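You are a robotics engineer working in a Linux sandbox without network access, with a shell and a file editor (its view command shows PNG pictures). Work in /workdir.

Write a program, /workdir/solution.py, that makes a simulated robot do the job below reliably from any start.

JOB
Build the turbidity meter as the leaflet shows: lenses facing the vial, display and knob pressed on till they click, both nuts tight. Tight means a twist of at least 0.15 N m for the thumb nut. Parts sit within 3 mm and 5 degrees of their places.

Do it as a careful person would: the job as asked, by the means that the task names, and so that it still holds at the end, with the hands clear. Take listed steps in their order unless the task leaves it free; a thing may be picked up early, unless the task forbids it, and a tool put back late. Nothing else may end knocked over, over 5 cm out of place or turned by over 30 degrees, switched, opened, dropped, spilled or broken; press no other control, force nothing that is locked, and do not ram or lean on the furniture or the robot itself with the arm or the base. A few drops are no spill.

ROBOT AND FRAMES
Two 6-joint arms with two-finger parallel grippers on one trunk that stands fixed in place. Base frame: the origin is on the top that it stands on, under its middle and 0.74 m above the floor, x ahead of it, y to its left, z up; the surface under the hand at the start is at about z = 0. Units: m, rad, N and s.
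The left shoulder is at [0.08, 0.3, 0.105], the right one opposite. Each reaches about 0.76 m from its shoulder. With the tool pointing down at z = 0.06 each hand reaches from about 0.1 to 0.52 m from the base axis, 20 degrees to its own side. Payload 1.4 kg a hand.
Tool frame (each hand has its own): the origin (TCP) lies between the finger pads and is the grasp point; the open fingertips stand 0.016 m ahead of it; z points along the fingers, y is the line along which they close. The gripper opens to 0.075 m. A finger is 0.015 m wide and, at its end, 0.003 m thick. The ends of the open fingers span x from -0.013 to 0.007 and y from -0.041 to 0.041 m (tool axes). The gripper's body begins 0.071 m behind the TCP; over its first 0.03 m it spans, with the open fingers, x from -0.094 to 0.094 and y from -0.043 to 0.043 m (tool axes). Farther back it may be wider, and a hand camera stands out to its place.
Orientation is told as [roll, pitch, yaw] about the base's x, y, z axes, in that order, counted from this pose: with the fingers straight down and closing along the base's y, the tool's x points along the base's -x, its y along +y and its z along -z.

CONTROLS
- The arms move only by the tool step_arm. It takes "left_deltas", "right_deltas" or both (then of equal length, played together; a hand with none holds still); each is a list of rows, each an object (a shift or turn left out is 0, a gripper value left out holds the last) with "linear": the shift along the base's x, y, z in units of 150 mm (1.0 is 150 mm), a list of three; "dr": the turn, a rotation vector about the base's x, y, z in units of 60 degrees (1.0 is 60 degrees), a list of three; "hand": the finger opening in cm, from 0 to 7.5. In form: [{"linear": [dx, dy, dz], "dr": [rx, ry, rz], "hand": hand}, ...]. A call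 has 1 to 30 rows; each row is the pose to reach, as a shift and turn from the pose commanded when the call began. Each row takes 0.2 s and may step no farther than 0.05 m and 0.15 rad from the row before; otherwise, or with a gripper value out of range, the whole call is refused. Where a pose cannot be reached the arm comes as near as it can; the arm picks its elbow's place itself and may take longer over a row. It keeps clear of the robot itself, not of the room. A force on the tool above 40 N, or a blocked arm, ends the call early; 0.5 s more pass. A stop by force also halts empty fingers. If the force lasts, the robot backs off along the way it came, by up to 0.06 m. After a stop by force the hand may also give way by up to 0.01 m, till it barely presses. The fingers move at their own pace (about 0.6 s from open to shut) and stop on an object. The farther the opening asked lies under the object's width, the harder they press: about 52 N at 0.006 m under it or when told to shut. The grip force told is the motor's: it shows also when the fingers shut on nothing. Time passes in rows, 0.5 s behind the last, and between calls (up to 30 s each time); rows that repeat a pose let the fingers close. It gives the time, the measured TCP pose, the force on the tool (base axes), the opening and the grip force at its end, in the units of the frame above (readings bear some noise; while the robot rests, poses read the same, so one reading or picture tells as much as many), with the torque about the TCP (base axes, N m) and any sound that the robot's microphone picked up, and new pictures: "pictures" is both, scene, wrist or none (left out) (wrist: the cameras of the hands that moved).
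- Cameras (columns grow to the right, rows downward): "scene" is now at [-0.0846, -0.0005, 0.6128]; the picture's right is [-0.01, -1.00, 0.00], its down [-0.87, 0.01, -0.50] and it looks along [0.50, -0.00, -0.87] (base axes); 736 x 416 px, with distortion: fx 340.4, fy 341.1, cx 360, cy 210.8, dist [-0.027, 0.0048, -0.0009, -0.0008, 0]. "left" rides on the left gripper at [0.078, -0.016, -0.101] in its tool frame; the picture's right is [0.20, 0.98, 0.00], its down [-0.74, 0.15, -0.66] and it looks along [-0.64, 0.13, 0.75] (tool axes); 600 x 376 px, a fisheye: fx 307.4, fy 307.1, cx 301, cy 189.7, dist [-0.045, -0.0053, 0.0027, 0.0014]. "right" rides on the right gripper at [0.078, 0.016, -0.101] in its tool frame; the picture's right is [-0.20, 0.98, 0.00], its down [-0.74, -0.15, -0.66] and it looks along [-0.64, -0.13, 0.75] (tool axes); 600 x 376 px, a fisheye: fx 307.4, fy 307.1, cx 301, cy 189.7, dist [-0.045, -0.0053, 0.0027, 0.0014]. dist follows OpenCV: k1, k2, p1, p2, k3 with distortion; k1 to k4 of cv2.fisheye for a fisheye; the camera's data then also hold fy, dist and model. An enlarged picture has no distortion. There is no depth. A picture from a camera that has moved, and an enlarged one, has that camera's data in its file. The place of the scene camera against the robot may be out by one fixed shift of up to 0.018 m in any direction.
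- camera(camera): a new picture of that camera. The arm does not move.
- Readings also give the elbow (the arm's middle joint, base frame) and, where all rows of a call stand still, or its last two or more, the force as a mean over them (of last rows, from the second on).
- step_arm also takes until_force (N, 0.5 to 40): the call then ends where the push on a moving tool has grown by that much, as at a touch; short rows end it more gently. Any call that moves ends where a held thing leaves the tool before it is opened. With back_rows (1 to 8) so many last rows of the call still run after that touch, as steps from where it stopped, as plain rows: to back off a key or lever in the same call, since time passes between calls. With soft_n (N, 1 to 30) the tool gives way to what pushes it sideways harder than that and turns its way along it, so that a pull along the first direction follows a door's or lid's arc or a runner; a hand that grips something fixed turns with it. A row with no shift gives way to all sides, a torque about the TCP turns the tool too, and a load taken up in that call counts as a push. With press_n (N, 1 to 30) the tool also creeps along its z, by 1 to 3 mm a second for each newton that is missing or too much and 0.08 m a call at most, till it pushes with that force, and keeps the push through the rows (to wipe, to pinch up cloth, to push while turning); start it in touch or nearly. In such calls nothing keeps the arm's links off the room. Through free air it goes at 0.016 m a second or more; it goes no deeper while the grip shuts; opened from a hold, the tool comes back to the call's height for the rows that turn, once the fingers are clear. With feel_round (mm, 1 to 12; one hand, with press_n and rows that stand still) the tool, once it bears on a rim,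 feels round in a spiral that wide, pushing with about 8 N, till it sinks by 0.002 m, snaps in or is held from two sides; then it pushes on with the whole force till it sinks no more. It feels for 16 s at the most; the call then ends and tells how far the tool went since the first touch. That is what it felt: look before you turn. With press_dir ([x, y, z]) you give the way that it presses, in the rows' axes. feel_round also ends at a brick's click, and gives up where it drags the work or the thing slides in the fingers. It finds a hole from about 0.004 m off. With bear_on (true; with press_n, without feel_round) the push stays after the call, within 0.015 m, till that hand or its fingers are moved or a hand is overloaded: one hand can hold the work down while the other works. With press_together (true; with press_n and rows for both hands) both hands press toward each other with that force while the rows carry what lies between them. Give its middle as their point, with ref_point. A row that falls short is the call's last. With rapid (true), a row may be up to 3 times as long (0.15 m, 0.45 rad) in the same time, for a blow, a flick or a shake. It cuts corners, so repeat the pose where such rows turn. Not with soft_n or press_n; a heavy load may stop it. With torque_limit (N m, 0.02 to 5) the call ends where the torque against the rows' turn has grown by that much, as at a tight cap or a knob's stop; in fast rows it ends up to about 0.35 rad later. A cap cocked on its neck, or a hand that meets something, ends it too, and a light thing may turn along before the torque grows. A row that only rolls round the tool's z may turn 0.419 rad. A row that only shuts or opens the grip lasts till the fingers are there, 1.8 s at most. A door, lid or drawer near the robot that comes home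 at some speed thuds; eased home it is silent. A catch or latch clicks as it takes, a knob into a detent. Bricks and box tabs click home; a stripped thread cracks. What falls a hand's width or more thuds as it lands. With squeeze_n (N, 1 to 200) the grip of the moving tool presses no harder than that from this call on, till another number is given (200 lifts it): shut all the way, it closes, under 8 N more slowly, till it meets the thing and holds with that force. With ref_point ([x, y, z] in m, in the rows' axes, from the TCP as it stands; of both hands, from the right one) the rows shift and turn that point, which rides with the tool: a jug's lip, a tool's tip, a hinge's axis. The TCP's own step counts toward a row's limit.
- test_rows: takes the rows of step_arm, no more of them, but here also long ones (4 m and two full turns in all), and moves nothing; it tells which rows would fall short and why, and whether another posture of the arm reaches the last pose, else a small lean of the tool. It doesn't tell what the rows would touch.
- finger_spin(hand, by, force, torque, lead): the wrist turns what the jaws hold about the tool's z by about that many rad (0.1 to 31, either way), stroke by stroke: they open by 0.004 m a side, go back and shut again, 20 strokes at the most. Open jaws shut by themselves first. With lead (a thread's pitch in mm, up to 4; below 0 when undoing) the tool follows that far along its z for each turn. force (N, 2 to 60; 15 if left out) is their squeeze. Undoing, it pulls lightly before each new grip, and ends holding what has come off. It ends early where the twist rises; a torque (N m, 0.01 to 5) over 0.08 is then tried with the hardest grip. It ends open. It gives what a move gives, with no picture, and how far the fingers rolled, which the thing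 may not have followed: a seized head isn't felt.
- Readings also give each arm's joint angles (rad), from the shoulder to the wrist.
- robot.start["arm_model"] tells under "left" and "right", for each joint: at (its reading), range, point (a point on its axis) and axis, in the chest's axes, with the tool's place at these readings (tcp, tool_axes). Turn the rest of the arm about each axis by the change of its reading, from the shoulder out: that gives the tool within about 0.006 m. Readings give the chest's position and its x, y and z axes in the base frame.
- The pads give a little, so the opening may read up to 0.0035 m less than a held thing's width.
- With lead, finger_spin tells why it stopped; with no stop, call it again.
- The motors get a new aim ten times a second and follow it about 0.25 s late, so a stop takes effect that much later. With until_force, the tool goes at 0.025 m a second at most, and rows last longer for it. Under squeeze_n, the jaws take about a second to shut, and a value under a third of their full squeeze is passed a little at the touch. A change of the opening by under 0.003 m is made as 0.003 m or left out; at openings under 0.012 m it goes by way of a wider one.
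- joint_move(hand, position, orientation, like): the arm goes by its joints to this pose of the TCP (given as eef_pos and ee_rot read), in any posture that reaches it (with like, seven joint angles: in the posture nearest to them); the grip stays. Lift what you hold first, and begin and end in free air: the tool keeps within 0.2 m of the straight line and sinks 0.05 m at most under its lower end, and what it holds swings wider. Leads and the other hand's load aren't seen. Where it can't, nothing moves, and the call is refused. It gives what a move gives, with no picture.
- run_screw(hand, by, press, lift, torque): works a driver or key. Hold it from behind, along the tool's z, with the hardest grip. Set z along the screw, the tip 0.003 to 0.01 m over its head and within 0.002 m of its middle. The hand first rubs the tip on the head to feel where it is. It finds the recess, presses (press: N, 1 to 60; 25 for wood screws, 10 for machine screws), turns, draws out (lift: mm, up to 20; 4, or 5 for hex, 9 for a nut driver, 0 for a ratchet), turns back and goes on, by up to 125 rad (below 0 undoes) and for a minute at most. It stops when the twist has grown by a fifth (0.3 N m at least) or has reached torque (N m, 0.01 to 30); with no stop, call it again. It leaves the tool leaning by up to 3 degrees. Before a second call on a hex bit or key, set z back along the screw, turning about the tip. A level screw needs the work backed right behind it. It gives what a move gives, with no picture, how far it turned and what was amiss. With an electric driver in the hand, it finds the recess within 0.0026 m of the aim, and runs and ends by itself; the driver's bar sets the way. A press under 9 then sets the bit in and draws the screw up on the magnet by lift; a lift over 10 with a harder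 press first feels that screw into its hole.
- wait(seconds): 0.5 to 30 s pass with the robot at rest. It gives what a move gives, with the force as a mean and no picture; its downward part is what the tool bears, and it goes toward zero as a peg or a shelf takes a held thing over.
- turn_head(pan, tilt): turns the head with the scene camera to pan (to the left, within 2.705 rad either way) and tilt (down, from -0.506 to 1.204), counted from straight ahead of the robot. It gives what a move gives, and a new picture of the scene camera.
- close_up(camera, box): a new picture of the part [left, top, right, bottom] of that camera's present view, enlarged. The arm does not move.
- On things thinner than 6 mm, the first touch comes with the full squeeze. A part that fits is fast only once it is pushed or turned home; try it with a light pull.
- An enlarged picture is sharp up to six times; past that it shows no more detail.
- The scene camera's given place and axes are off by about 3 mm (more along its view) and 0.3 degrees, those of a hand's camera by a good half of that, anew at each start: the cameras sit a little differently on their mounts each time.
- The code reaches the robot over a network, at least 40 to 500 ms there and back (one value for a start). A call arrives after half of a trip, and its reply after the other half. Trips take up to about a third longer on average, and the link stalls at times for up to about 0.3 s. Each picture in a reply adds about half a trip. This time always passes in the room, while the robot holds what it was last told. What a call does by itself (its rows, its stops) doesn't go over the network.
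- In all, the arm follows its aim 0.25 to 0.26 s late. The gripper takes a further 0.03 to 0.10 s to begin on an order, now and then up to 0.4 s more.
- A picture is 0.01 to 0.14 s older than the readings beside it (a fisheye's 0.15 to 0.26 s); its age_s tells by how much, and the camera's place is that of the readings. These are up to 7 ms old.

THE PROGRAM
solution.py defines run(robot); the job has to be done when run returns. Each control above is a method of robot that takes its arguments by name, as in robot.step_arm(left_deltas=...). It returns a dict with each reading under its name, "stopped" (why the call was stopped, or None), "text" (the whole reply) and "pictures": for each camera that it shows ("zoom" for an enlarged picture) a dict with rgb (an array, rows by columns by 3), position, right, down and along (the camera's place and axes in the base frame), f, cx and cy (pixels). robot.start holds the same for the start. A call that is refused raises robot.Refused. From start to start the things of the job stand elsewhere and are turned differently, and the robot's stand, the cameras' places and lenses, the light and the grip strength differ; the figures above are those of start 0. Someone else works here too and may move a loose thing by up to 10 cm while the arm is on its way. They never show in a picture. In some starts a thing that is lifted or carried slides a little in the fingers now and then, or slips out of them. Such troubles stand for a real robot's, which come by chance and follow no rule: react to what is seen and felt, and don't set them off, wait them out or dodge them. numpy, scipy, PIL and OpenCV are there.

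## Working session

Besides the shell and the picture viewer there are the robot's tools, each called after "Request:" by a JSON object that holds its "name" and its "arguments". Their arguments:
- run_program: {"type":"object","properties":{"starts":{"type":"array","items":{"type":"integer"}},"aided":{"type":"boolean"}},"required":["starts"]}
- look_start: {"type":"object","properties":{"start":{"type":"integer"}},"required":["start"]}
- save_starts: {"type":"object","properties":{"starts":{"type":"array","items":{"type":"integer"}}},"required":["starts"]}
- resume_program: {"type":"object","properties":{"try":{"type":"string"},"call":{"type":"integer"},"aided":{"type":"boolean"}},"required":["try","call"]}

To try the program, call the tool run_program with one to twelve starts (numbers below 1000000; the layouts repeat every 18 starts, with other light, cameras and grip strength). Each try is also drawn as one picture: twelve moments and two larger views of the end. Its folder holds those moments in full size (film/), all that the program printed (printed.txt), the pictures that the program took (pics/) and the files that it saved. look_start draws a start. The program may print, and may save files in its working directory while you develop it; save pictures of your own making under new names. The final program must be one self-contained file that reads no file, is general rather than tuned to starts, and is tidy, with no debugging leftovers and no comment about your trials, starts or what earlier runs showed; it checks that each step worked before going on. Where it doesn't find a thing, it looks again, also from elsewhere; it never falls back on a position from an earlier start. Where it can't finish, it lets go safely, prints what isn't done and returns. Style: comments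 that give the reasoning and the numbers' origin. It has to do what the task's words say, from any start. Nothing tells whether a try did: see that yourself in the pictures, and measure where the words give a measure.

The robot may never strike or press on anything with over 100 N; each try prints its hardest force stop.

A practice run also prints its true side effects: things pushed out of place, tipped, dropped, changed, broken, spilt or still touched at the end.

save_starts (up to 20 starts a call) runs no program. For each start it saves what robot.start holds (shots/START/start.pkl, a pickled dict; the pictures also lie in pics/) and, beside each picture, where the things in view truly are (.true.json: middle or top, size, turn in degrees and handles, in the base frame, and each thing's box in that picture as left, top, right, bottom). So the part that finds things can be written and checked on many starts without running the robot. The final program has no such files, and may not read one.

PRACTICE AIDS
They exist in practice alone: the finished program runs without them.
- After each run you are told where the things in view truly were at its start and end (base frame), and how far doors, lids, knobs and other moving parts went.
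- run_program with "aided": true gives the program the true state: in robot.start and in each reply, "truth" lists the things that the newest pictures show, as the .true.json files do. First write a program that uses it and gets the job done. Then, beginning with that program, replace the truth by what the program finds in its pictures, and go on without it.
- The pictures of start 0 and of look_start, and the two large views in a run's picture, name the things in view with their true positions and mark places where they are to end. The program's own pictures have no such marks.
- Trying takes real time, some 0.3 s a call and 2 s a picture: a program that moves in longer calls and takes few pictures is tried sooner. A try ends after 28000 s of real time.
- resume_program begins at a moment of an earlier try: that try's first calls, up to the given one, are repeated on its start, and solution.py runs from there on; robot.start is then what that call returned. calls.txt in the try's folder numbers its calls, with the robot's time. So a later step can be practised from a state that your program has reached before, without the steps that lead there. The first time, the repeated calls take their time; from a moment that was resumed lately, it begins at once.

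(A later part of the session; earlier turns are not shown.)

```bash
cd /workdir && cat src/c_parts.py src/d_fitting.py
```

```text
# ----------------------------------------------------------------------------
# The meter's parts, measured in close-ups. Each stands on its origin, with its
# axes as they lie in the finished meter (front: -y).
# ----------------------------------------------------------------------------

BLACK = ((64, 59, 57), (44, 38, 33))
PIT = ((18, 16, 14),) * 2
WHITE = ((250, 234, 215), (180, 156, 134))
RED = ((215, 70, 58), (166, 60, 45))
GREEN = ((73, 150, 85), (58, 100, 50))
BLUE = ((64, 110, 180), (58, 74, 115))
GREY = ((160, 150, 148), (100, 92, 88))
STEEL = ((165, 148, 130), (110, 102, 90))
BRASS = ((167, 116, 33), (150, 95, 30))
ORANGE = ((245, 126, 46), (180, 95, 45))
GOLD = ((235, 190, 65),) * 2
NAVY = ((70, 88, 140), (62, 64, 92))


def mark(x, y, length, width, z, paint):
    return box(x, y, length, width, z, z + 0.05, paint)


def chassis_solids():
    def rim(x, length, width, wall, top, paint):
        return box(x, 0, length + 2 * wall, width + 2 * wall, 12, top, paint, fillet=0.5,
                   holes=[box(x, 0, length, width, 12, top, paint)])
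    return [box(0, 0, 204, 60, 0, 12, GREY, fillet=1.0), box(0, -30, 100, 0.1, 2, 11, (BLACK[1],) * 2),
            rim(-48, 59, 47, 2, 16.5, GREY), rim(18, 61, 45, 2, 16.5, GREY),
            rim(68, 25.2, 43.2, 1.8, 19.2, BLACK),
            *(mark(68, y, 8, 5, 12, GOLD) for y in (-12, 12)),
            *(disc(x, 0, 6, 12, 64, STEEL, fillet=1.2) for x in (-91, 91))]


def block_solids():
    holes = [disc(0, -6, 26.6, 3, 19, PIT), box(0, 15.03, 21.15, 9.1, 3, 19, PIT),
             *(box(x, -6, 9.1, 21.15, 3, 19, PIT) for x in (-21.07, 21.07))]
    return [box(0, 0, 58, 46, 0, 19, BLACK, fillet=0.55, holes=holes),
            mark(-21.07, -19.9, 7.33, 4.12, 19, RED), mark(21.07, -19.9, 7.33, 4.12, 19, GREEN),
            mark(-15.65, 15.02, 7.23, 7.23, 19, BLUE)]


def card_solids(paint, glass):
    face = pose((0, -4.05, 22.9), (np.pi / 2, 0, 0))
    arrow = [(x, y, z) for x, y in ((-4.1, 2.27), (4.1, 2.27), (0, -3.33)) for z in (33, 33.05)]
    return [box(0, 0, 20, 8.1, 0, 33, paint, fillet=1.55), Prism(arrow, WHITE),
            Cylinder(face, 7.03, 0.05, ((200, 175, 152),) * 2), Cylinder(face, 4.2, 0.1, (glass,) * 2)]


def board_solids():
    return [box(0, 0, 60, 44, 0, 7, ((215, 200, 178), (190, 172, 158)), fillet=0.7),
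            mark(0, 0, 58.5, 42.5, 7, ((42, 94, 54),) * 2),
            box(-10, 0, 30, 14, 7, 19.7, BLACK, fillet=0.5),
            box(19.5, 0, 13, 13, 7, 17.5, (STEEL[0], (28, 72, 35)), fillet=0.3),
            disc(19.5, 0, 9.1, 17.5, 39.5, STEEL), disc(19.5, 0, 6, 39.5, 49, STEEL, fillet=1.0),
            box(-15, 14.5, 9.8, 6.9, 7, 9.5, BLACK), box(-14, -14.5, 15.8, 6.8, 7, 9.5, BLACK),
            disc(18, -14, 6, 7, 14.6, NAVY)]


def display_solids():
    return [box(0, 0, 33.8, 29.8, 0, 6.8, BLACK, fillet=0.5), box(0, 0, 34, 30, 6.8, 14, NAVY, fillet=0.95),
            mark(0, 3.48, 31.1, 20.1, 14, ((191, 196, 150),) * 2), mark(0, -11.05, 26.15, 4.17, 14, GOLD)]


def cover_solids():
    cut = (WHITE[1], (130, 115, 100))
    holes = [disc(-91, 0, 7.7, 36, 39, cut), disc(91, 0, 7.7, 36, 39, cut), disc(37.5, 0, 11.15, 36, 39, cut),
             box(8, 0, 35, 31, 36, 39, cut), disc(-48, -6, 26.7, 36, 39, cut)]
    return [box(0, 0, 204, 60, 36, 39, WHITE, fillet=1.0, holes=holes),
            box(0, 0, 204, 60, 0, 36, ((40, 32, 22), WHITE[1]), fillet=1.0),
            disc(-48, -6, 33, 39, 46, BLACK, fillet=0.5, holes=[disc(-48, -6, 27.5, 39, 46, (BLACK[1],) * 2)]),
            box(0, -30, 198, 0.1, 24, 30, NAVY)]


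def nut_solids():
    return [disc(0, 0, 23.5, 7.8, 18, BRASS, fillet=0.4, holes=[disc(0, 0, 6.6, 7.8, 18, ((55, 27, 2),) * 2)]),
            disc(0, 0, 15, 0, 7.8, BRASS, traced=False)]


SHAPES = {
    'chassis': Shape(chassis_solids(), 3),
    'block': Shape(block_solids(), 1.5),
    'lamp': Shape(card_solids(RED, (207, 180, 125)), 1.2),
    'beam': Shape(card_solids(GREEN, (80, 64, 48)), 1.2),
    'scatter': Shape(card_solids(BLUE, (80, 64, 48)), 1.2),
    'board': Shape(board_solids(), 1.5),
    'battery': Shape([box(0, 0, 24, 42, 0, 22, ORANGE, fillet=1.4)], 1.5),
    'display': Shape(display_solids(), 1.5),
    'cover': Shape(cover_solids(), 3),
    'nut': Shape(nut_solids(), 1),
    'knob': Shape([disc(0, 0, 18.5, 0, 17, BLACK, fillet=1.6), disc(0, 0, 12.6, 17, 17.05, RED)], 1),
    'vial': Shape([disc(0, 0, 24.2, 0, 51, ((164, 135, 101),) * 2),
                   disc(0, 0, 24.8, 51, 62, ((233, 219, 204), (212, 186, 162)), fillet=0.7)], 1.2),
    'hood': Shape([disc(0, 0, 40, 0, 34, BLACK, fillet=1.5)], 1.5),
}


def finger_shape(side):
    """A finger whose pad lies in the plane y = 0 of the tool; rows are z, front, back, pad, two widths."""
    sections = [[(x, side * y, z) for x, y in ((front, pad), (back, pad), (front, thick), (back, thin))]
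                for z, front, back, pad, thick, thin in (
                    (16, 4.1, -3.7, 0.3, 2.2, 2.2), (13, 6.9, -6.8, 0.3, 2.6, 2.6),
                    (2, 6.9, -16.7, 0.3, 4.5, 3.3), (-16, 6.9, -30.3, 0.8, 8.0, 3.8),
                    (-56, 6.9, -71, 2.8, 25.2, 5.8))]
    paint = ((62, 52, 48),) * 2
    return Shape([Prism(sum(sections[:4], []), paint), Prism(sum(sections[3:], []), paint)], 1.5)


FINGERS = {side: finger_shape(side) for side in (1, -1)}


def fingers_at(opening):
    return Group([(shape, upright(y=side * opening / 2)) for side, shape in FINGERS.items()])


ROUND = ('nut', 'knob', 'vial', 'hood')


# ----------------------------------------------------------------------------
# Fitting a model's edges to pictures.
# ----------------------------------------------------------------------------

class Edges:
    """The edge points of a shape that one picture should show, and the colour step at each."""

    def __init__(self, picture, shape, T, others, grain, most=260):
        self.picture = picture
        sharp, shown, along, facing, vague = shape.edges_from(apply(inverse(T), picture.eye))
        keep = np.flatnonzero(facing & picture.shows(picture.project(apply(T, shown))))
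        keep = keep[thinned(len(keep), 2 * most)]
        sight = apply(T, sharp[keep]) - picture.eye
        across = unit(np.cross(sight, along[keep] @ T[:3, :3].T))
        aside = max(0.3, 0.6 * grain) * across
        rays = unit(np.vstack([sight, sight + aside, sight - aside]))
        depth, colour = cast([(shape, T), *others], picture.eye, rays)
        depth, colour = depth.reshape(3, -1), colour.reshape(3, -1, 3)
        step = colour[1] - colour[2]
        # Seen: nothing stands before it, on at least one side. Steps under 15 % are no use.
        clear = depth > norm(sight) - 0.7
        seen = np.flatnonzero((clear[0] | (clear[1] & clear[2])) & (norm(step) > 0.25))
        seen = seen[thinned(len(seen), most)]
        self.index = keep[seen]
        self.points, self.vague, step = shown[self.index], vague[self.index], step[seen]
        # Shade and shine change brightness more than hue, so brightness counts half.
        self.way = unit(step - 0.5 * step.mean(1, keepdims=True))
        self.size = np.minimum(dot(step, self.way), 1.5)
        placed, along = apply(T, self.points), along[self.index] @ T[:3, :3].T
        self.pixels = picture.project(placed)
        self.along = unit(picture.project(placed + 0.1 * along) - self.pixels)
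        self.normal = self.along[:, ::-1] * [1, -1]
        side = dot(picture.project(placed + 0.1 * across[seen]) - self.pixels, self.normal)
        self.normal *= np.sign(side)[:, None]

    def trace(self, level, reach):
        """Find the peaks of the expected colour step within `reach` pixels across each edge."""
        self.scale = 2 ** level
        across = np.arange(-reach - 2, reach + 3) * self.scale
        line = self.pixels[:, None] + across[:, None] * self.normal[:, None]
        profile = sum(self.picture.colours(line + k * self.scale * self.along[:, None], level)
                      for k in (-1.5, 0, 1.5)) / 3
        weight = self.way / (profile.mean(1) + DARK)
        slope = dot(profile[:, 2:] - profile[:, :-2], weight[:, None])
        left, mid, right = slope[:, :-2], slope[:, 1:-1], slope[:, 2:]
        peak = (mid >= left) & (mid > right) & (mid > FAINTEST) & self.picture.shows(line[:, 2:-2], 0)
        shift = 0.5 * (right - left) / np.maximum(2 * mid - left - right, 1e-6)
        self.peaks = across[2:-2] + np.clip(shift, -0.5, 0.5) * self.scale
        # A step counts fully from about a third of the expected size on.
        self.strength = peak * np.tanh(mid / (0.2 * self.size)[:, None])

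    def match(self, T, width):
        """Per point: the way to the likeliest peak, its weight, and the pose's effect on it."""
        placed = apply(T, self.points)
        pixels = self.picture.project(placed)
        gap = self.peaks - dot(pixels - self.pixels, self.normal)[:, None]
        weight = self.strength * np.exp(-0.5 * (gap / width[:, None]) ** 2)
        best = (np.arange(len(gap)), weight.argmax(1))
        slope = np.stack([dot(self.picture.project(placed + 0.1 * axis) - pixels, self.normal) / 0.1
                          for axis in np.eye(3)], 1)
        return gap[best], weight[best], np.hstack([slope, np.cross(placed - T[:3, 3], slope)])


FAINTEST = 0.035  # a step of the logarithm over two pixels that stands clear of the grain


def thinned(count, most):
    return np.linspace(0, count - 1, min(count, most)).round().astype(int)


def level_for(picture, point, grain):
    """How often to halve a picture so that a pixel at that point covers about `grain` mm."""
    return int(np.clip(np.round(np.log2(grain / picture.pixel_size(point))), 0, 4))


class Fit:
    """A fitted pose, what the pictures alone tell of it, and the share of edges found."""

    def __init__(self, T, information, covariance, quality, count):
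        self.T, self.information, self.covariance = T, information, covariance
        self.quality, self.count = quality, count


def refine(pictures, shape, start, prior, covariance, others=(), grains=(1.0, 0.4, 0.15)):
    """Draw a shape's edges onto the pictures' edges, from coarse to fine."""
    T, belief = start, np.linalg.inv(covariance)
    for grain in grains:
        middle, sets = apply(T, shape.middle), []
        for picture in pictures:
            level = level_for(picture, middle, grain)
            size = picture.pixel_size(middle)
            edges = Edges(picture, shape, T, others, size * 2 ** level)
            if len(edges.points):
                edges.trace(level, 5)
                # Flutes and roundings leave edges 0.12 mm off the model, however sharp the picture.
                edges.noise = np.maximum(0.5 * edges.scale, np.hypot(0.12, edges.vague) / size)
                sets.append(edges)
        count = sum(len(edges.points) for edges in sets)
        if count < 12:
            return Fit(start, np.zeros((6, 6)), covariance, 0.0, count)
        for width in (5.0, 3.5, 2.5, 2.0):
            information, pull, found = np.zeros((6, 6)), np.zeros(6), 0.0
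            for edges in sets:
                gap, weight, J = edges.match(T, width * edges.noise)
                found += weight.sum()
                # Neighbours err alike: a picture counts as 25 independent points at most.
                weight = weight * min(1.0, 25 / len(gap)) / edges.noise ** 2
                information += J.T @ (J * weight[:, None])
                pull += J.T @ (weight * gap)
            pull += belief @ difference(prior, T)
            T = changed(T, np.linalg.solve(information + belief, pull))
    return Fit(T, information, np.linalg.inv(information + belief), found / count, count)


def sweep(picture, shape, T, others, grain, reach, axes):
    """Score all shifts of up to `reach` mm along two axes; returns the best few (score, pose)."""
    middle = apply(T, shape.middle)
    level = level_for(picture, middle, grain)
    grain = picture.pixel_size(middle) * 2 ** level
    edges = Edges(picture, shape, T, others, grain, most=120)
    if len(edges.points) < 12:
        return []
    ticks = np.arange(-int(reach / grain / 1.4), int(reach / grain / 1.4) + 1) * grain * 1.4
    shifts = (ticks[:, None, None] * axes[0] + ticks[:, None] * axes[1]).reshape(-1, 3)
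    placed = apply(T, edges.points)
    moves = np.stack([(picture.project(placed + 5 * axis) - picture.project(placed - 5 * axis)) / 10
                      for axis in np.eye(3)], 1)
    pixels = edges.pixels[:, None] + shifts @ moves
    across = 1.2 * 2 ** level * edges.normal[:, None]
    ratio = (picture.colours(pixels + across, level) + DARK) / (
        picture.colours(pixels - across, level) + DARK)
    step = np.einsum('nsc,nc->ns', np.log(ratio), edges.way)
    score = np.tanh(np.maximum(step, 0) / (0.3 * edges.size)[:, None]).mean(0)
    grid = score.reshape(len(ticks), -1).astype(np.float32)
    tops = np.flatnonzero(grid >= cv2.dilate(grid, np.ones((3, 3))))
    return [(score[i], changed(T, np.r_[shifts[i], 0, 0, 0]))
            for i in tops[np.argsort(-score[tops])[:3]]]


def locate(pictures, shape, prior, covariance, others=(), reach=0.0, yaws=(0.0,), up=UP):
    """Search `reach` mm round the prior, across `up`, at these turns; then refine the best."""
    grain = float(np.clip(shape.reach / 30, 0.5, 1.3))
    first = unit(np.cross(up, np.eye(3)[np.argmin(np.abs(up))]))
    starts = [found for yaw in yaws if reach for found in sweep(
        pictures[0], shape, changed(prior, np.r_[0, 0, 0, yaw * up]), others, grain, reach,
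        (first, np.cross(up, first)))]
    starts.sort(key=lambda found: -found[0])
    starts = [T for score, T in starts[:3] if score > 0.8 * starts[0][0]] or [prior]
    fits = [refine(pictures, shape, T, prior, covariance, others, (grain, grain / 2)) for T in starts]
    best = max(fits, key=lambda fit: fit.quality)
    return refine(pictures, shape, best.T, prior, covariance, others, (0.25, 0.12))
```

```bash
cd /workdir && cat src/e_arms.py src/f_bench.py
```

```text
# ----------------------------------------------------------------------------
# The arms. Joints: swing, shoulder, elbow, wrist pitch, wrist lean, roll. The
# lengths and ranges are those of robot.start["arm_model"].
# ----------------------------------------------------------------------------

SIDES = {'left': 1, 'right': -1}
DOWN = pose(turn=(0, np.pi, 0))  # the tool's axes with the fingers straight down
UPPER_ARM, FOREARM, CRANK, WRIST = 264.0, np.hypot(245, 60), np.arctan2(60, 245), 74.0
WRIST_IN_TOOL = np.array([-44.0, 0.0, -166.3])
# The ranges, less 0.04 rad or more: the command lies that far from the reading at most.
LOWEST = np.array([-2.5, -0.75, 0.3, -1.45, -1.45, -2.0])
HIGHEST = np.array([2.5, 1.9, 2.7, 1.49, 1.45, 2.0])


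def shoulder(side):
    return np.array([60.0, 300.0 * SIDES[side], 105.0])


def forward(side, q):
    swing, lift, elbow, pitch, lean, roll = q
    slope = lift + elbow - np.pi / 2
    tip = slope + pitch - np.pi / 2
    r = 20 + UPPER_ARM * np.sin(lift) + FOREARM * np.cos(slope - CRANK) - WRIST * np.sin(tip)
    z = UPPER_ARM * np.cos(lift) - FOREARM * np.sin(slope - CRANK) - WRIST * np.cos(tip)
    return (upright(*shoulder(side), swing) @ pose((r, 0, z), (0, tip, 0)) @ pose(turn=(lean, 0, 0))
            @ upright(yaw=roll) @ DOWN @ pose(-WRIST_IN_TOOL))


def joints_for(side, T):
    """Out of reach, the arm comes out stretched, which no range allows."""
    x, y, z = apply(T, WRIST_IN_TOOL) - shoulder(side)
    swing = np.arctan2(y, x)
    M = upright(yaw=-swing) @ T @ DOWN
    tip = np.arctan2(M[0, 2], M[2, 2])
    r, z = np.hypot(x, y) - 20 + WRIST * np.sin(tip), z + WRIST * np.cos(tip)
    d = np.hypot(r, z)
    lift = np.arctan2(r, z) - np.arccos(np.clip(
        (UPPER_ARM ** 2 + d * d - FOREARM ** 2) / (2 * UPPER_ARM * d), -1, 1))
    slope = np.arctan2(UPPER_ARM * np.cos(lift) - z, r - UPPER_ARM * np.sin(lift)) + CRANK
    return np.array([swing, lift, slope + np.pi / 2 - lift, tip - slope + np.pi / 2,
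                     -np.arcsin(np.clip(M[1, 2], -1, 1)), np.arctan2(M[1, 0], M[1, 1])])


def leeway(q):
    return min((q - LOWEST).min(), (HIGHEST - q).min())


class Belief:
    """One Kalman filter over both arms' errors and the places of the things on the table."""

    def __init__(self):
        self.x, self.P = np.zeros(0), np.zeros((0, 0))

    def add(self, mean, deviation):
        """New unknowns; returns where they stand in the state."""
        count = len(self.x)
        self.x = np.r_[self.x, mean]
        self.P = np.pad(self.P, (0, len(mean)))
        index = np.arange(count, len(self.x))
        self.reset(index, mean, deviation)
        return index

    def reset(self, index, mean, deviation):
        self.x[index] = mean
        self.P[index] = self.P[:, index] = 0
        self.P[index, index] = np.square(deviation)

    def loosen(self, index, covariance):
        self.P[np.ix_(index, index)] += covariance

    def update(self, H, S, change, covariance):
        """H x, believed with covariance S, turns out changed by so much, with this covariance."""
        gain = self.P @ H.T @ np.linalg.inv(S)
        self.x += gain @ change
        self.P -= gain @ (S - covariance) @ gain.T
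        self.P = (self.P + self.P.T) / 2


# An arm's errors, as (mean, deviation): six joint offsets (the wrist's make up the "2 to 6
# degrees"), sag of shoulder and elbow per 300 mm of lever, lean of the base, a fixed shift,
# and last what none of these explains at the present pose: play in the gears, mostly.
ERRORS = np.array([(0, 0.5), (0, 0.6), (0, 0.6), (0, 4), (0, 2.5), (0, 2.5), (-0.25, 0.3), (-0.7, 0.5),
                   (0, 0.3), (-0.55, 0.5), *[(0, 25)] * 3, *[(0, 0.9)] * 3, *[(0, 0.25)] * 3])
ERRORS[[*range(10), 16, 17, 18]] *= DEG


class Arm:
    """One arm with its hand camera. Poses are true ones unless they are called read."""

    def __init__(self, link, belief, side):
        self.link, self.belief, self.side = link, belief, side
        self.index = belief.add(*ERRORS.T)
        self.held = self.grip = None
        # The errors' shifts cancel at the pose that the arm starts in, to a few millimetres.
        H = self.sensitivity()[:3]
        S = H @ belief.P @ H.T + 16 * np.eye(3)
        belief.update(H, S, (self.read - self.tool)[:3, 3], 0 * S)
        # The camera's place on its mount is found from the fingers that it sees.
        data = link.robot.start['pictures'][side]
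        self.lens = Picture(data, inverse(self.read) @ camera_pose(data))
        fit = refine([self.lens], self.fingers, EYE, EYE, spread(3, 0.1), grains=(1.6, 1.6, 0.8, 0.4, 0.4))
        self.lens.T = inverse(fit.T) @ self.lens.T

    def reading(self, name):
        return self.link.last[f'{self.side}_{name}']

    @property
    def read(self):
        turn = Rotation.from_euler('xyz', self.reading('ee_rot')).as_rotvec()
        return pose(1000 * np.array(self.reading('eef_pos')), turn) @ DOWN

    @property
    def joints(self):
        return joints_for(self.side, self.read)

    @property
    def tool(self):
        return self.true_pose(self.joints, self.belief.x[self.index])

    @property
    def opening(self):
        return 1000 * self.reading('gripper_width')

    @property
    def fingers(self):
        return fingers_at(self.opening)

    def bends(self, q, errors):
        """How far the true joints lie from these readings."""
        lever = np.cos(q[0]), np.sin(q[0]), 0
        reach = (forward(self.side, q)[:3, 3] - shoulder(self.side)) @ lever - 20
        bend = errors[:6].copy()
        bend[1:3] -= errors[6:8] * [reach, reach - UPPER_ARM * np.sin(q[1])] / 300
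        return bend

    def footing(self, errors):
        base = shoulder(self.side)
        return pose(base + errors[10:13], (*errors[8:10], 0)) @ pose(-base)

    def true_pose(self, q, errors):
        T = self.footing(errors) @ forward(self.side, q + self.bends(q, errors))
        return changed(T, errors[13:])

    def joints_at(self, T):
        """The joint readings at which the tool truly has this pose."""
        errors = self.belief.x[self.index]
        q = joints_for(self.side, inverse(self.footing(errors)) @ changed(T, -errors[13:]))
        return q - self.bends(q - errors[:6], errors)

    def sensitivity(self):
        """How the tool's true pose depends on the filter's state."""
        H, q, errors = np.zeros((6, len(self.belief.x))), self.joints, self.belief.x[self.index]
        T = self.true_pose(q, errors)
        for column, step in zip(self.index, 1e-5 * np.eye(len(errors))):
            H[:, column] = difference(self.true_pose(q, errors + step), T) / 1e-5
        return H

    def photo(self, points=None):
        """A picture placed in the tool's frame: the whole view, or a close-up round these points."""
        if points is None:
            data = self.link.call('camera', camera=self.side)['pictures'][self.side]
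        else:
            box = self.lens.box_round(points)
            data = self.link.call('close_up', camera=self.side, box=box)['pictures']['zoom']
        return Picture(data, self.lens.T)

    def command(self, name, **arguments):
        """Any control that moves this arm. What play there was is forgotten with the way gone."""
        before = self.read
        reply = self.link.call(name, **arguments)
        way = difference(self.read, before)
        kept = np.exp(-(norm(way[:3]) + 150 * norm(way[3:]) + 6) / 120)
        local, belief = self.index[13:], self.belief
        belief.x[local] *= kept
        belief.P[local] *= kept
        belief.P[:, local] *= kept
        belief.loosen(local, np.diag(ERRORS[13:, 1] ** 2 * (1 - kept ** 2)))
        return reply

    def play(self, path, opening=None, **options):
        """Run through these read poses, one a row; returns why it was stopped, or None."""
        start, rows = self.read, []
        for T in path:
            step = difference(T, start)
            rows.append({'linear': (step[:3] / 150).tolist(), 'dr': (step[3:] / (60 * DEG)).tolist()})
            if opening is not None:
                rows[-1]['hand'] = float(opening) / 10
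        return self.command('step_arm', **{f'{self.side}_deltas': rows}, **options)['stopped']

    def go(self, T, opening=None, stride=12, **options):
        """A short straight move."""
        path = straight(self.read, forward(self.side, self.joints_at(T)), stride)
        return self.play(path + path[-1:], opening, **options)


def straight(A, B, stride):
    """Poses from A (left out) to B, at most `stride` mm and 0.12 rad apart."""
    way = difference(B, A)
    count = int(max(norm(way[:3]) / stride, norm(way[3:]) / 0.12)) + 1
    return [changed(A, way * (i + 1) / count) for i in range(count)]


class Link:
    """The robot and its newest readings."""

    def __init__(self, robot):
        self.robot, self.last = robot, robot.start

    def call(self, name, **arguments):
        reply = getattr(self.robot, name)(**arguments)
        if 'left_eef_pos' in reply:
            self.last = reply
        return reply


# ----------------------------------------------------------------------------
# The things on the table, and measuring them with a hand camera.
# ----------------------------------------------------------------------------

SURE = 0.5  # the share of a model's edges that a true match shows at the least


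class Thing:
    """A part. The filter holds its x, y and yaw; `rest` is how it stands or lies there."""

    def __init__(self, belief, kind, T):
        self.belief, self.kind, self.shape = belief, kind, SHAPES[kind]
        self.index = belief.add(np.zeros(3), np.ones(3))
        self.seat = None  # its pose in the chassis, once it is built in
        self.put(T)

    def put(self, T, shift=1.5, turn=3.0):
        yaw = yaw_of(T)
        self.belief.reset(self.index, (*T[:2, 3], yaw), (shift, shift, turn * DEG))
        self.rest = inverse(upright(*T[:2, 3], 0, yaw)) @ T

    def loosen(self, shift, turn):
        self.belief.loosen(self.index, np.diag([shift, shift, turn * DEG]) ** 2)

    @property
    def T(self):
        x, y, yaw = self.belief.x[self.index]
        return upright(x, y, 0, yaw) @ self.rest


class Bench:
    """All that is known of the table."""

    def __init__(self, robot):
        self.link, self.belief = Link(robot), Belief()
        self.arms = [Arm(self.link, self.belief, side) for side in SIDES]
        self.things, self.clutter = [], []

    def first(self, kind):
        return next(thing for thing in self.things if thing.kind == kind)

    @property
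    def chassis(self):
        return self.first('chassis')

    @property
    def loose(self):
        held = [arm.held for arm in self.arms]
        return [thing for thing in self.things if thing.seat is None and thing not in held]

    def model(self, thing, without=None):
        """A thing's shape; the chassis comes with all that is built into it."""
        if thing.kind != 'chassis':
            return thing.shape
        return Group([(thing.shape, EYE)] + [(part.shape, part.seat) for part in self.things
                                             if part.seat is not None and part is not without])

    def standing(self, without=None):
        return [(self.model(thing, without), thing.T) for thing in self.loose if thing is not without]

    def scene(self, arm, without=None):
        """What this arm's camera may see, in the tool's frame."""
        back = inverse(arm.tool)
        things = [(shape, back @ T) for shape, T in self.standing(without)] + [(arm.fingers, EYE)]
        if arm.held not in (None, without):
            things.append((arm.held.shape, arm.grip))
        return things

    def expect(self, arm, thing):
        """A thing's pose in the tool's frame, how that depends on the state, and its covariance."""
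        tool, T = arm.tool, thing.T
        H = -arm.sensitivity()
        H[:3] -= skew(T[:3, 3] - tool[:3, 3]) @ H[3:]
        H[[0, 1, 5], thing.index] = 1
        H = np.kron(np.eye(2), tool[:3, :3].T) @ H
        # The models themselves are good to a tenth of a millimetre.
        return inverse(tool) @ T, H, H @ self.belief.P @ H.T + spread(0.12, 0.12)

    def observe(self, arm, pictures, thing, least=SURE):
        """Find a thing near where it is believed to be, and learn from it. Returns if it was found."""
        prior, H, S = self.expect(arm, thing)
        doubt, turn = np.sqrt(np.diag(S)[:3].max()), np.sqrt(S[5, 5])
        shape = self.model(thing)
        step = 3 / shape.reach
        count = 0 if thing.kind in ROUND else min(6, int(2.5 * turn / step + 0.5))
        fit = locate(pictures, shape, prior, S, self.scene(arm, thing), min(45, 3 * doubt + 2),
                     step * np.arange(-count, count + 1), up=arm.tool[2, :3])
        change = difference(fit.T, prior)
        # 30 is far out in the tail of the chi-square with six degrees of freedom.
        if fit.quality < least or fit.count < 30 or change @ np.linalg.solve(S + spread(1, 0.7), change) > 30:
            return False
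        # The filter is linear, so a large change is trusted to some percent only.
        rough = np.linalg.inv(fit.covariance + spread(0.03 * norm(change[:3]), 0.03 * norm(change[3:]) / DEG))
        self.belief.update(H, S, change, np.linalg.inv(rough + 1e-3 * np.linalg.inv(S)))
        return True

    def in_view(self, arm, thing):
        """The size in pixels of what the camera shows of a thing, or 0."""
        corners = apply(inverse(arm.tool) @ thing.T, thing.shape.corners)
        shown = arm.lens.shows(arm.lens.project(corners), 10).mean()
        distance = norm(corners.mean(0) - arm.lens.eye)
        size = thing.shape.reach * arm.lens.f[0] / distance
        return size * shown if shown > 0.6 and distance < 420 else 0

    def look_round(self, arm, most=6):
        """Learn the arm's errors from the largest things in its whole view."""
        picture = arm.photo()
        things = [thing for thing in self.loose if thing.kind != 'vial' and self.in_view(arm, thing) > 12]
        things.sort(key=lambda thing: -self.in_view(arm, thing))
        return sum(self.observe(arm, [picture], thing, 0.6) for thing in things[:most])

    def measure_grip(self, arm, pictures):
        """Measure how the held part sits in the fingers. Returns if it was found there.

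        Between flat pads it can only slide along them and pitch about the line that joins them.
        """
        shape, scene = arm.held.shape, self.scene(arm, arm.held)
        kept = locate(pictures, shape, arm.grip, spread([0.6, 0.4, 0.5], [0.5, 0.8, 0.7]), scene)
        slid = locate(pictures, shape, arm.grip, spread([8, 0.4, 8], [0.7, 12, 1]), scene, 14,
                      np.arange(-20, 21, 5) * DEG, np.array([0.0, 1.0, 0.0]))
        fit = slid if slid.quality > kept.quality + 0.05 else kept
        if fit.quality > SURE:
            arm.grip = fit.T
        return fit.quality > SURE
```

```bash
cd /workdir && cat src/g_planning.py src/h_handling.py dev/tail.py dev/e3.py dev/build.sh dev/dv.py dev/show.py
```

```text
# ----------------------------------------------------------------------------
# Choosing grasps and ways.
# ----------------------------------------------------------------------------

# Per part: the width across its y, and where the fingertips go: x, and height over its foot.
# The tips stay 2.5 mm or more over the table and over the rim of the part's seat. The board has
# only 2.5 mm of edge over its rim, so it is taken by its header.
GRASPS = {
    'chassis': (60, 0, 2.5), 'block': (46, 0, 7.5), 'lamp': (8.1, 0, 19), 'beam': (8.1, 0, 19),
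    'scatter': (8.1, 0, 19), 'battery': (42, 0, 10), 'board': (14, -7, 12), 'display': (30, 0, 3),
    'cover': (60, -3, 14), 'nut': (23.5, 0, 6), 'vial': (24.8, 0, 47), 'knob': (18.5, 0, 4),
    'hood': (40, 0, 12),
}
CARDS = ('lamp', 'beam', 'scatter')
TIP = pose((0, 0, 16))  # the fingertips in the tool's frame


class Grasp:
    def __init__(self, T, width, pitch):
        self.T, self.width, self.pitch = T, width, pitch
        self.opening = min(75.0, width + 12)


def grasps_of(kind, pitches=(0,)):
    width, x, z = GRASPS[kind]
    ways = [(0, width), (180, width)]
    if kind in CARDS:
        ways += [(90, 20), (270, 20)]
    if kind in ROUND:
        ways = [(yaw, width) for yaw in range(0, 360, 20)]
    return [Grasp(upright(x, 0, z + 5 * abs(np.sin(pitch * DEG)), yaw * DEG) @ pose(turn=(0, pitch * DEG, 0))
                  @ DOWN @ inverse(TIP), across, abs(pitch))
            for pitch in pitches for yaw, across in ways]


def block_points(x, y, z, step):
    """Points on the faces of a box with these (low, high) ranges."""
    ticks = [np.linspace(low, high, int((high - low) / step) + 2) for low, high in (x, y, z)]
    grid = np.stack(np.meshgrid(*ticks), -1).reshape(-1, 3)
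    return grid[np.any((grid == grid.min(0)) | (grid == grid.max(0)), 1)]


def finger_points():
    """Points on a finger's pad and back, closer together than a stud is thick."""
    points = []
    for z in np.arange(16, -57, -4.0):
        back, thick = -4 - 0.92 * (16 - z), np.interp(-z, (-16, 16, 56), (2.5, 8, 25))
        for x in np.linspace(6.9, back, int((6.9 - back) / 5) + 2):
            points += [(x, 0, z), (x, np.interp(x, (back, 6.9), (min(thick, 5), thick)), z)]
    return np.array(points)


FINGER_POINTS = finger_points()
BODY_POINTS = np.vstack([block_points((-100, 22), (-62, 62), (-100, -57), 14),  # the fingers' slides
                         block_points((22, 96), (-43, 43), (-125, -71), 14),  # the camera
                         block_points((-94, 6), (-45, 45), (-250, -100), 30)])  # the wrist


def hand_points(opening):
    return np.vstack([(FINGER_POINTS + [0, opening / 2, 0]) * [1, side, 1] for side in (1, -1)])


FIXTURES = [(Shape([disc(0, 0, 110, 0, 30, BLACK), disc(-15, 0, 90, 0, 600, BLACK),
                    *(disc(60, y, 110, 0, 160, BLACK) for y in (-300, 300))], 50), EYE)]


def room(T, opening, things):
    """The clearance of a hand at this pose; the body counts 8 mm larger than it is."""
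    tips, body = apply(T, hand_points(opening)), apply(T, BODY_POINTS)
    return min(clearance(tips, things, 12), clearance(body, things, 20) - 8, body[:, 2].min() - 8)


def within_reach(arm, T):
    """The joints for this pose, with the tool leaned outward as far as that is needed."""
    outward = unit((T[:3, 3] - shoulder(arm.side)) * [1, 1, 0])
    for lean in np.arange(0, 50, 2) * DEG:
        q = arm.joints_at(changed(T, np.r_[0, 0, 0, lean * np.cross(outward, UP)]))
        if min(q[2] - LOWEST[2], HIGHEST[3] - q[3]) > 0:
            break
    return q


def outline_of(shape):
    """Points round a carried thing."""
    return block_points(*zip(shape.corners.min(0), shape.corners.max(0)), 6)


def route(arm, goal, things, opening, floor):
    """Read poses that take the hand up, across and down to the goal, as low as is clear."""
    start, errors = arm.tool, arm.belief.x[arm.index]
    points = np.vstack([hand_points(opening), BODY_POINTS])
    if arm.held:
        points = np.vstack([points, apply(arm.grip, outline_of(arm.held.shape))])
    first, last = arm.joints, within_reach(arm, goal)
    count = int(max(np.abs(last - first) / [0.07, 0.07, 0.1, 0.1, 0.1, 0.11])) + 1
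    across = [arm.true_pose(q, errors) for q in np.linspace(first, last, count + 1)]
    for height in np.arange(max(start[2, 3], goal[2, 3], floor), 220, 12):
        high = [raised(T, height - T[2, 3]) for T in across]
        poses = (arm.true_pose(within_reach(arm, T), errors) for T in high[1:-1])
        if all(clearance(apply(T, points), things, 10) > 8 for T in poses):
            break
    path = straight(start, high[0], 25) + high[1:] + straight(high[-1], goal, 25)
    return [forward(arm.side, within_reach(arm, T)) for T in path]


# ----------------------------------------------------------------------------
# Picking up and setting down.
# ----------------------------------------------------------------------------

class Trouble(Exception):
    """A step did not work."""


def follow(arm, path, opening=None):
    """Play a path of any length, with rows put in wherever two poses lie too far apart."""
    rows = [T for A, B in zip([arm.read] + path, path) for T in straight(A, B, 42)]
    for i in range(0, len(rows), 28):
        # Between calls the reading stands for the pose last commanded; so the rows go on from it.
        stopped = arm.play(straight(arm.read, rows[i], 42) + rows[i + 1:i + 28], opening)
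        if stopped:
            raise Trouble(f'the {arm.side} arm was stopped on its way: {stopped}')


class Handler(Bench):
    def obstacles(self, without=None):
        return self.standing(without) + self.clutter + FIXTURES

    def travel(self, arm, goal, opening=None):
        for other in self.arms:
            if other is not arm:
                self.park(other)
        width = max(arm.opening, opening or 0)
        follow(arm, route(arm, goal, self.obstacles(), width, 0 if arm.held else 95), opening)

    def park(self, arm):
        """Swing an arm out to its side, out of the other's way and of the head camera's view."""
        q = np.array([1.7 * SIDES[arm.side], -0.2, 1.7, 1.3, 0, 0])
        if abs(arm.joints[0] - q[0]) > 0.2:
            goal = arm.true_pose(q, self.belief.x[arm.index])
            follow(arm, route(arm, goal, self.obstacles(), arm.opening, 120))

    def come_to(self, arm, T, within, opening=None):
        """Settle at a pose till the readings agree with it."""
        for _ in range(3):
            if arm.go(T, opening):
                raise Trouble(f'the {arm.side} hand met something')
            miss = difference(arm.tool, T)
            if norm(miss[:3]) + 30 * norm(miss[3:]) < within:
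                break

    def close_look(self, arm, thing, margin=8):
        corners = block_points(*zip(thing.shape.low - margin, thing.shape.high + margin), 60)
        return arm.photo(apply(inverse(arm.tool) @ thing.T, corners))

    def pick(self, arm, thing, grasp):
        tips = (grasp.T @ TIP)[2, 3]
        over = GRASP_TOPS.get(thing.kind, thing.shape.high[2]) - tips
        self.travel(arm, raised(thing.T @ grasp.T, over + 22), grasp.opening)
        thing.loosen(1.5, 2)
        self.look_round(arm)
        for _ in range(3):
            self.come_to(arm, raised(thing.T @ grasp.T, over + 4), 1.2)
            if not self.observe(arm, [self.close_look(arm, thing)], thing):
                raise Trouble(f'the {thing.kind} is not where it was')
            miss = difference(arm.tool, raised(thing.T @ grasp.T, over + 4))
            if norm(miss[:3]) + 30 * norm(miss[3:]) < 2:
                break
        goal = thing.T @ grasp.T
        arm.play([forward(arm.side, arm.joints_at(T)) for T in straight(arm.tool, goal, 8)])
        arm.play([arm.read], 0, squeeze_n=30 if thing.kind == 'vial' else 200)
        arm.held, arm.grip = thing, inverse(arm.tool) @ thing.T


GRASP_TOPS = {'chassis': 17, 'cover': 39, 'board': 25}


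# ---- development only ----
import pickle, time as _time, traceback
np.set_printoptions(precision=2, suppress=True, linewidth=200)
KIND={'meter chassis':'chassis','optics block':'block','lamp card':'lamp','beam sensor card':'beam','scatter sensor card':'scatter','main board':'board','battery pack':'battery','display module':'display','meter cover':'cover','thumb nut':'nut','reading knob':'knob','measuring vial':'vial','light hood':'hood'}
_F=open('log.txt','w'); _N=[0]; _LINK=[None]
def say(*a): print(*a,file=_F,flush=True)
def dv(d): return np.r_[d[:3],d[3:]/DEG]
_call=Link.call
def _logged(self,name,**k):
    _LINK[0]=self; before=self.last; r=_call(self,name,**k); _N[0]+=1
    if 'left_eef_pos' in r and name!='turn_head':
        hs=[h for h in SIDES if h+'_deltas' in k or k.get('hand')==h]
        for h in hs:
            n=len(k.get(h+'_deltas',[])); o={a:b for a,b in k.items() if 'deltas' not in a and a!='hand'}
            say(f"#{_N[0]} t={r['t']:.0f} {name[:4]} {h[0]} n={n}",(1000*np.array(r[h+'_eef_pos'])).round(1),'F',np.array(r[h+'_wrist_force']),'Tz',r[h+'_ft_torque'][2],'w',round(1000*r[h+'_gripper_width'],1),r[h+'_grasp_force'],o or '',r['stopped'] or '')
        extra=[l for l in r['text'].split('\n') if not l.startswith(('t:','left_','right_','chest','head pan','left joints','right joints'))]
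        if extra: say('      TEXT',' | '.join(extra)[:600])
        keys={a for a in set(r)-set(before)-{'stopped','text','pictures','truth'} if 'allow' not in a and 'mean force' not in a}
        if keys: say('      KEYS',{a:r[a] for a in keys})
    return r
Link.call=_logged
_locate=locate; _K=[0]
def locate(pictures,shape,prior,covariance,others=(),*a,**k):
    t=_time.process_time(); f=_locate(pictures,shape,prior,covariance,others,*a,**k); _K[0]+=1
    name=next((n for n,s in SHAPES.items() if s is shape),'group')
    say(f'   fit{_K[0]} {name} q={f.quality:.2f} n={f.count}','d',dv(difference(f.T,prior)),'sd',dv(np.sqrt(np.diag(f.covariance))),f'{_time.process_time()-t:.1f}s')
    if pictures[0].model is None or f.quality<0.5:
        pic=pictures[0]; im=(255*(pic.rgb/255.)**0.75).astype(np.uint8)
        e=Edges(pic,shape,f.T,others,pic.pixel_size(f.T[:3,3]),most=500)
        if len(e.points):
            e.trace(level_for(pic,f.T[:3,3],0.12),5); g,w,J=e.match(f.T,2*np.maximum(np.hypot(0.12,e.vague)/pic.pixel_size(f.T[:3,3]),0.5*e.scale))
            for p,ww in zip(e.pixels,w): cv2.circle(im,tuple((p*16).astype(int)),18,(0,255,0) if ww>0.4 else (255,0,0),-1,cv2.LINE_AA,4)
        cv2.imwrite(f'fit{_K[0]:03d}.jpg',im[::-1,::-1,::-1],[cv2.IMWRITE_JPEG_QUALITY,88])
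    return f
def truth_things(reply):
    return [(KIND[t['name']],t) for t in reply.get('truth',[]) if t['name'] in KIND]
def truth_survey(b):
    for arm in b.arms: b.park(arm)
    seen={}
    for pan in (0,0.6,-0.6):
        for k,t in truth_things(b.link.call('turn_head',pan=pan,tilt=1.0)): seen[k,round(t['centre'][0],2),round(t['centre'][1],2)]=t
    for (k,_,_),t in seen.items(): b.things.append(Thing(b.belief,k,upright(1000*t['centre'][0],1000*t['centre'][1],0,t['yaw']*DEG)))
    b.link.call('turn_head',pan=0,tilt=1.0)
    say('things',[t.kind for t in b.things])
def tell_truth(b,kinds=None):
    T=truth_things(b.link.call('camera',camera='scene')); c=[t for k,t in T if k=='chassis']
    C=upright(1000*c[0]['centre'][0],1000*c[0]['centre'][1],0,c[0]['yaw']*DEG) if c else b.chassis.T
    for k,t in T:
        if kinds is None or k in kinds:
            p=apply(inverse(C),1000*np.array(t['centre']))
            say('   TRUTH',k,t['centre'],'in chassis',p.round(1),'foot',round(p[2]-500*t['size'][2],1),'yaw',round(wrap(t['yaw']*DEG-yaw_of(C))/DEG,1),'tilt',t.get('tilt'))
SE={'block':(None,upright(-48,0,12),4.5),'lamp':('block',upright(-21.07,-6,3,np.pi/2),16),'beam':('block',upright(21.07,-6,3,-np.pi/2),16),'scatter':('block',upright(0,15.03,3),16),
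'battery':(None,upright(68,0,12),7.2),'board':(None,upright(18,0,12),4.5),'display':('board',upright(-10,0,20),7),'cover':(None,upright(0,0,12),52),
'nut':(None,upright(91,0,51),13),'nut2':(None,upright(-91,0,51),13),'vial':('cover',upright(-48,-6,3),43),'knob':('board',upright(19.5,0,40),9),'hood':('cover',upright(-48,-6,39),26)}
def seat_of(b,k):
    base,T,entry=SE[k]
    return T if base is None else b.first(base).seat@T
def choose(b,thing,k):
    best=[]
    for arm in b.arms:
        for g in grasps_of(thing.kind):
            A=thing.T@g.T; la=min(leeway(arm.joints_at(T)) for T in (A,raised(A,15)))
            if la<0: continue
            ra=room(A,g.opening,b.obstacles(thing))
            for flip in ((0,np.pi) if thing.kind=='battery' else np.arange(0,6.28,.5) if thing.kind in ROUND else (0,)):
                B=b.chassis.T@seat_of(b,k)@upright(yaw=flip)@g.T
                l=min(la,*(leeway(arm.joints_at(T)) for T in (B,raised(B,25))))
                if l<0: continue
                r=min(ra,room(B,g.width+5,b.obstacles(thing)))
                best.append((min(l,0.3)*10+min(r,4)+(2 if g.width==20 else 0)-0.3*abs(arm.joints_at(B)[5])-0.1*abs(arm.joints_at(A)[5]),arm,g,flip,l,r))
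    best.sort(key=lambda x:-x[0]); say('choices',[(x[1].side,x[2].width,round(x[4],2),round(float(x[5]),1)) for x in best[:4]])
    return best[0][1:4]
def look_insert(b,arm,thing,k,flip):
    base=SE[k][0]
    full=arm.photo(); S=inverse(arm.tool)@b.chassis.T@seat_of(b,k)@upright(yaw=flip)
    zoom=arm.photo(np.vstack([apply(arm.grip,outline_of(thing.shape)*1.15),apply(S,outline_of(thing.shape)*[1.5,1.5,0]+[0,0,SE[k][2]*(k!='cover')])]))
    b.observe(arm,[full,zoom],b.chassis,0.4)
    if base:
        part=b.first(base); C=inverse(arm.tool)@b.chassis.T
        f=locate([zoom],part.shape,C@part.seat,spread([.5,.5,.05],[.1,.1,.5],C),b.scene(arm,part)); part.seat=inverse(C)@f.T
    b.measure_grip(arm,[zoom])
def run(robot):
    b=Handler(robot); _LINK[0]=b.link; truth_survey(b); rng=np.random.default_rng(int(b.chassis.T[0,3]))
    for k in ('block','lamp','beam','scatter','battery','board','display','cover','nut','nut2','vial','knob','hood'):
      try:
        thing=next(t for t in b.loose if t.kind==k.rstrip('2')); arm,g,flip=choose(b,thing,k); say('=====',k,arm.side)
        b.pick(arm,thing,g); arm.grip[1,3]=0 if k!='cover' else arm.grip[1,3]
        arm.go(raised(arm.tool,12))
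        b.measure_grip(arm,[arm.photo(apply(arm.grip,outline_of(thing.shape)*1.3))]); say('grip',dv(difference(arm.grip,inverse(g.T))))
        entry=SE[k][2]; goal=lambda h,x=0,y=0: b.chassis.T@upright(x,y,h)@seat_of(b,k)@upright(yaw=flip)@inverse(arm.grip)
        over=lambda: dv(difference(inverse(b.chassis.T)@arm.tool@arm.grip,seat_of(b,k)@upright(yaw=flip)))
        b.chassis.loosen(1,0.5)
        if k=='cover':
            b.travel(arm,goal(entry+10,0,65)); look_insert(b,arm,thing,k,flip); b.come_to(arm,goal(entry+6,0,55),1); look_insert(b,arm,thing,k,flip)
            b.come_to(arm,goal(entry+6),1); b.come_to(arm,goal(entry-8),1); entry=16
        else:
            b.travel(arm,goal(entry+15)); look_insert(b,arm,thing,k,flip)
            b.come_to(arm,goal(entry+4),1); look_insert(b,arm,thing,k,flip)
        a=rng.uniform(0,6.28); off=(2.2 if k not in('cover','vial','hood') else 1.0)*np.array([np.cos(a),np.sin(a)])
        b.come_to(arm,goal(entry+3,*off),0.8); say('  OVER before',over())
        arm.go(goal(entry-4,*off),stride=4); say('  OVER touch',over(),'entry',entry)
        down=[0,0,-1]
        if over()[2]>entry-1.8 or k.startswith('nut'):
            arm.play([arm.read]*3,press_n=10,feel_round=4,press_dir=down); say('  OVER felt',over())
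        if k.startswith('nut'):
            arm.photo(apply(arm.grip,outline_of(thing.shape)*2))
            for i in range(4):
                r=arm.command('finger_spin',hand=arm.side,by=20,torque=0.25,lead=1.0); say('  OVER spun',over()); tell_truth(b,['nut','chassis'])
                arm.photo(apply(arm.grip,outline_of(thing.shape)*2))
                if r['stopped'] or 'tight' in r['text']: break
        else:
            if over()[2]>3: arm.go(goal(-2),stride=5); say('  OVER down',over())
            n={'display':30,'knob':30}.get(k,8)
            arm.play([arm.read]*(12 if n>10 else 5),press_n=n,press_dir=down); say('  OVER pressed',over())
            for i in range(3):
                F=arm.reading('wrist_force')[2]
                if F<3: break
                arm.play([raised(arm.read,min(F,30)*0.9)])
            arm.play([arm.read],g.width+6)
        thing.seat=seat_of(b,k)@upright(yaw=flip); arm.held=None
        arm.go(raised(arm.tool,32)); b.chassis.loosen(1.5,1)
        b.observe(arm,[arm.photo()],b.chassis)
        C=inverse(arm.tool)@b.chassis.T
        f=locate([arm.photo(apply(C@thing.seat,outline_of(thing.shape)*1.3))],thing.shape,C@thing.seat,spread([1,1,3],[2,2,2],C),b.scene(arm,thing),reach=4)
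        say('   SEATED',k,dv(difference(inverse(C)@f.T,thing.seat)))
      except Exception:
        say(traceback.format_exc()); break
    for arm in b.arms: b.park(arm)
    tell_truth(b)
#!/bin/bash
# usage: build.sh [extra files]
cd /workdir; cat src/*.py "$@" > solution.py; python3 -m py_compile solution.py && wc -l solution.py
"""Development helpers: loads src/* into this namespace."""
import sys, glob, pickle, json, time, os
sys.path.insert(0,'/workdir/dev')
for _f in sorted(glob.glob('/workdir/src/*.py')): exec(compile(open(_f).read(),_f,'exec'))
from sheet import sheet
np.set_printoptions(precision=2,suppress=True,linewidth=170)
def read_pose(rd,h):
    T=np.eye(4); T[:3,:3]=Rotation.from_euler('xyz',rd[h+'_ee_rot']).as_matrix()@np.diag([-1.,1,-1]); T[:3,3]=1000*np.array(rd[h+'_eef_pos']); return T
def overlay(pic,items,others=(),crop=True,up=1,gamma=0.75):
    im=(255*(pic.rgb/255.)**gamma).astype(np.uint8)
    if up!=1: im=cv2.resize(im,None,fx=up,fy=up,interpolation=cv2.INTER_CUBIC)
    P=[]
    for k,(shape,T) in enumerate(items):
        e=Edges(pic,shape,T,list(others)+[it for j,it in enumerate(items) if j!=k],pic.pixel_size(T[:3,3]),most=900)
        if not len(e.points): continue
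        e.noise=np.maximum(0.5,np.hypot(.12,e.vague)/pic.pixel_size(T[:3,3])); e.trace(level_for(pic,T[:3,3],0.12),5); g,w,J=e.match(T,2*np.maximum(e.noise,0.5*e.scale))
        u=(e.pixels+0.5)*up-0.5; P.append(u)
        for p,ww in zip(u,w): cv2.circle(im,tuple((p*16).astype(int)),20,(0,255,0) if ww>0.4 else (255,0,0),-1,cv2.LINE_AA,4)
    if crop and P:
        P=np.vstack(P); a=np.maximum(P.min(0)-15,0).astype(int); b=(P.max(0)+15).astype(int); im=im[a[1]:b[1],a[0]:b[0]]
    return im
def render(pic,things,k=2):
    H,W=pic.rgb.shape[:2]; v,u=np.mgrid[0:H:k,0:W:k]
    rays=unit(np.c_[(np.c_[u.ravel(),v.ravel()]-pic.centre)/pic.f,np.ones(u.size)])@pic.T[:3,:3].T
    d,c=cast(things,pic.eye,rays); return np.clip(np.exp(c)-DARK,0,255).astype(np.uint8).reshape(*u.shape,3)
KIND={'meter chassis':'chassis','optics block':'block','lamp card':'lamp','beam sensor card':'beam','scatter sensor card':'scatter','main board':'board','battery pack':'battery','display module':'display','meter cover':'cover','thumb nut':'nut','reading knob':'knob','measuring vial':'vial','light hood':'hood'}
def truth_of(start):
    TT=json.load(open(f'/workdir/shots/{start%18}/pics/000_scene.true.json'))['things']
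    return [(KIND[t['name']],upright(1000*t['centre'][0],1000*t['centre'][1],0,t['yaw']*DEG)) for t in TT if t['name'] in KIND]
import sys,cv2,glob
sys.path.insert(0,'/workdir/dev')
from sheet import sheet
# usage: show.py cols width run:num,num ...
cols,w=int(sys.argv[1]),int(sys.argv[2]); ims=[];lab=[]
for a in sys.argv[3:]:
    r,ns=a.split(':'); d=sorted(glob.glob(f'/workdir/runs/{r}'))[-1]
    for n in ns.split(','):
        f=f'{d}/fit{int(n):03d}.jpg' if n.isdigit() else sorted(glob.glob(f'{d}/{n}'))[-1]
        im=cv2.imread(f)
        if im is None: continue
        ims.append(im[...,::-1]); lab.append(r+':'+n)
sheet(ims,lab,cols=cols,w=w,h=int(w*max(i.shape[0]/i.shape[1] for i in ims).__format__('.2f').__float__()) if 0 else int(w*min(1,max(i.shape[0]/i.shape[1] for i in ims))))
```

View /workdir/start0/pics/000_scene.png

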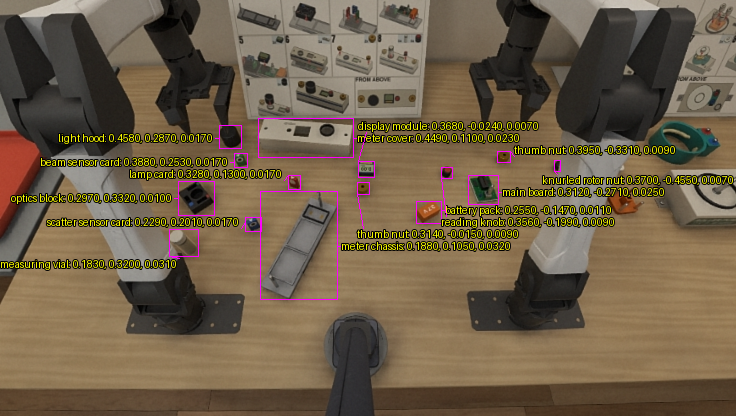

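```bash
cd /workdir && ls runs pics | head -60; ls runs/002*/pics | head -40; du -sh runs; df -h . | tail -1
```

```text
pics:

runs:
002_start0
003_start0
004_start0
004_start1
004_start2
004_start3
004_start4
004_start5
005_start3
005_start8
006_start3
007_start13
007_start2
007_start5
007_start8
008_start0
008_start8
009_start1
010_start10
010_start8
000_left.json
000_left.png
000_right.json
000_right.png
000_scene.json
000_scene.png
001_scene.json
001_scene.png
002_zoom.json
002_zoom.png
1.1G	runs
/dev/vda        252G  3.0G   79G   4% /
```

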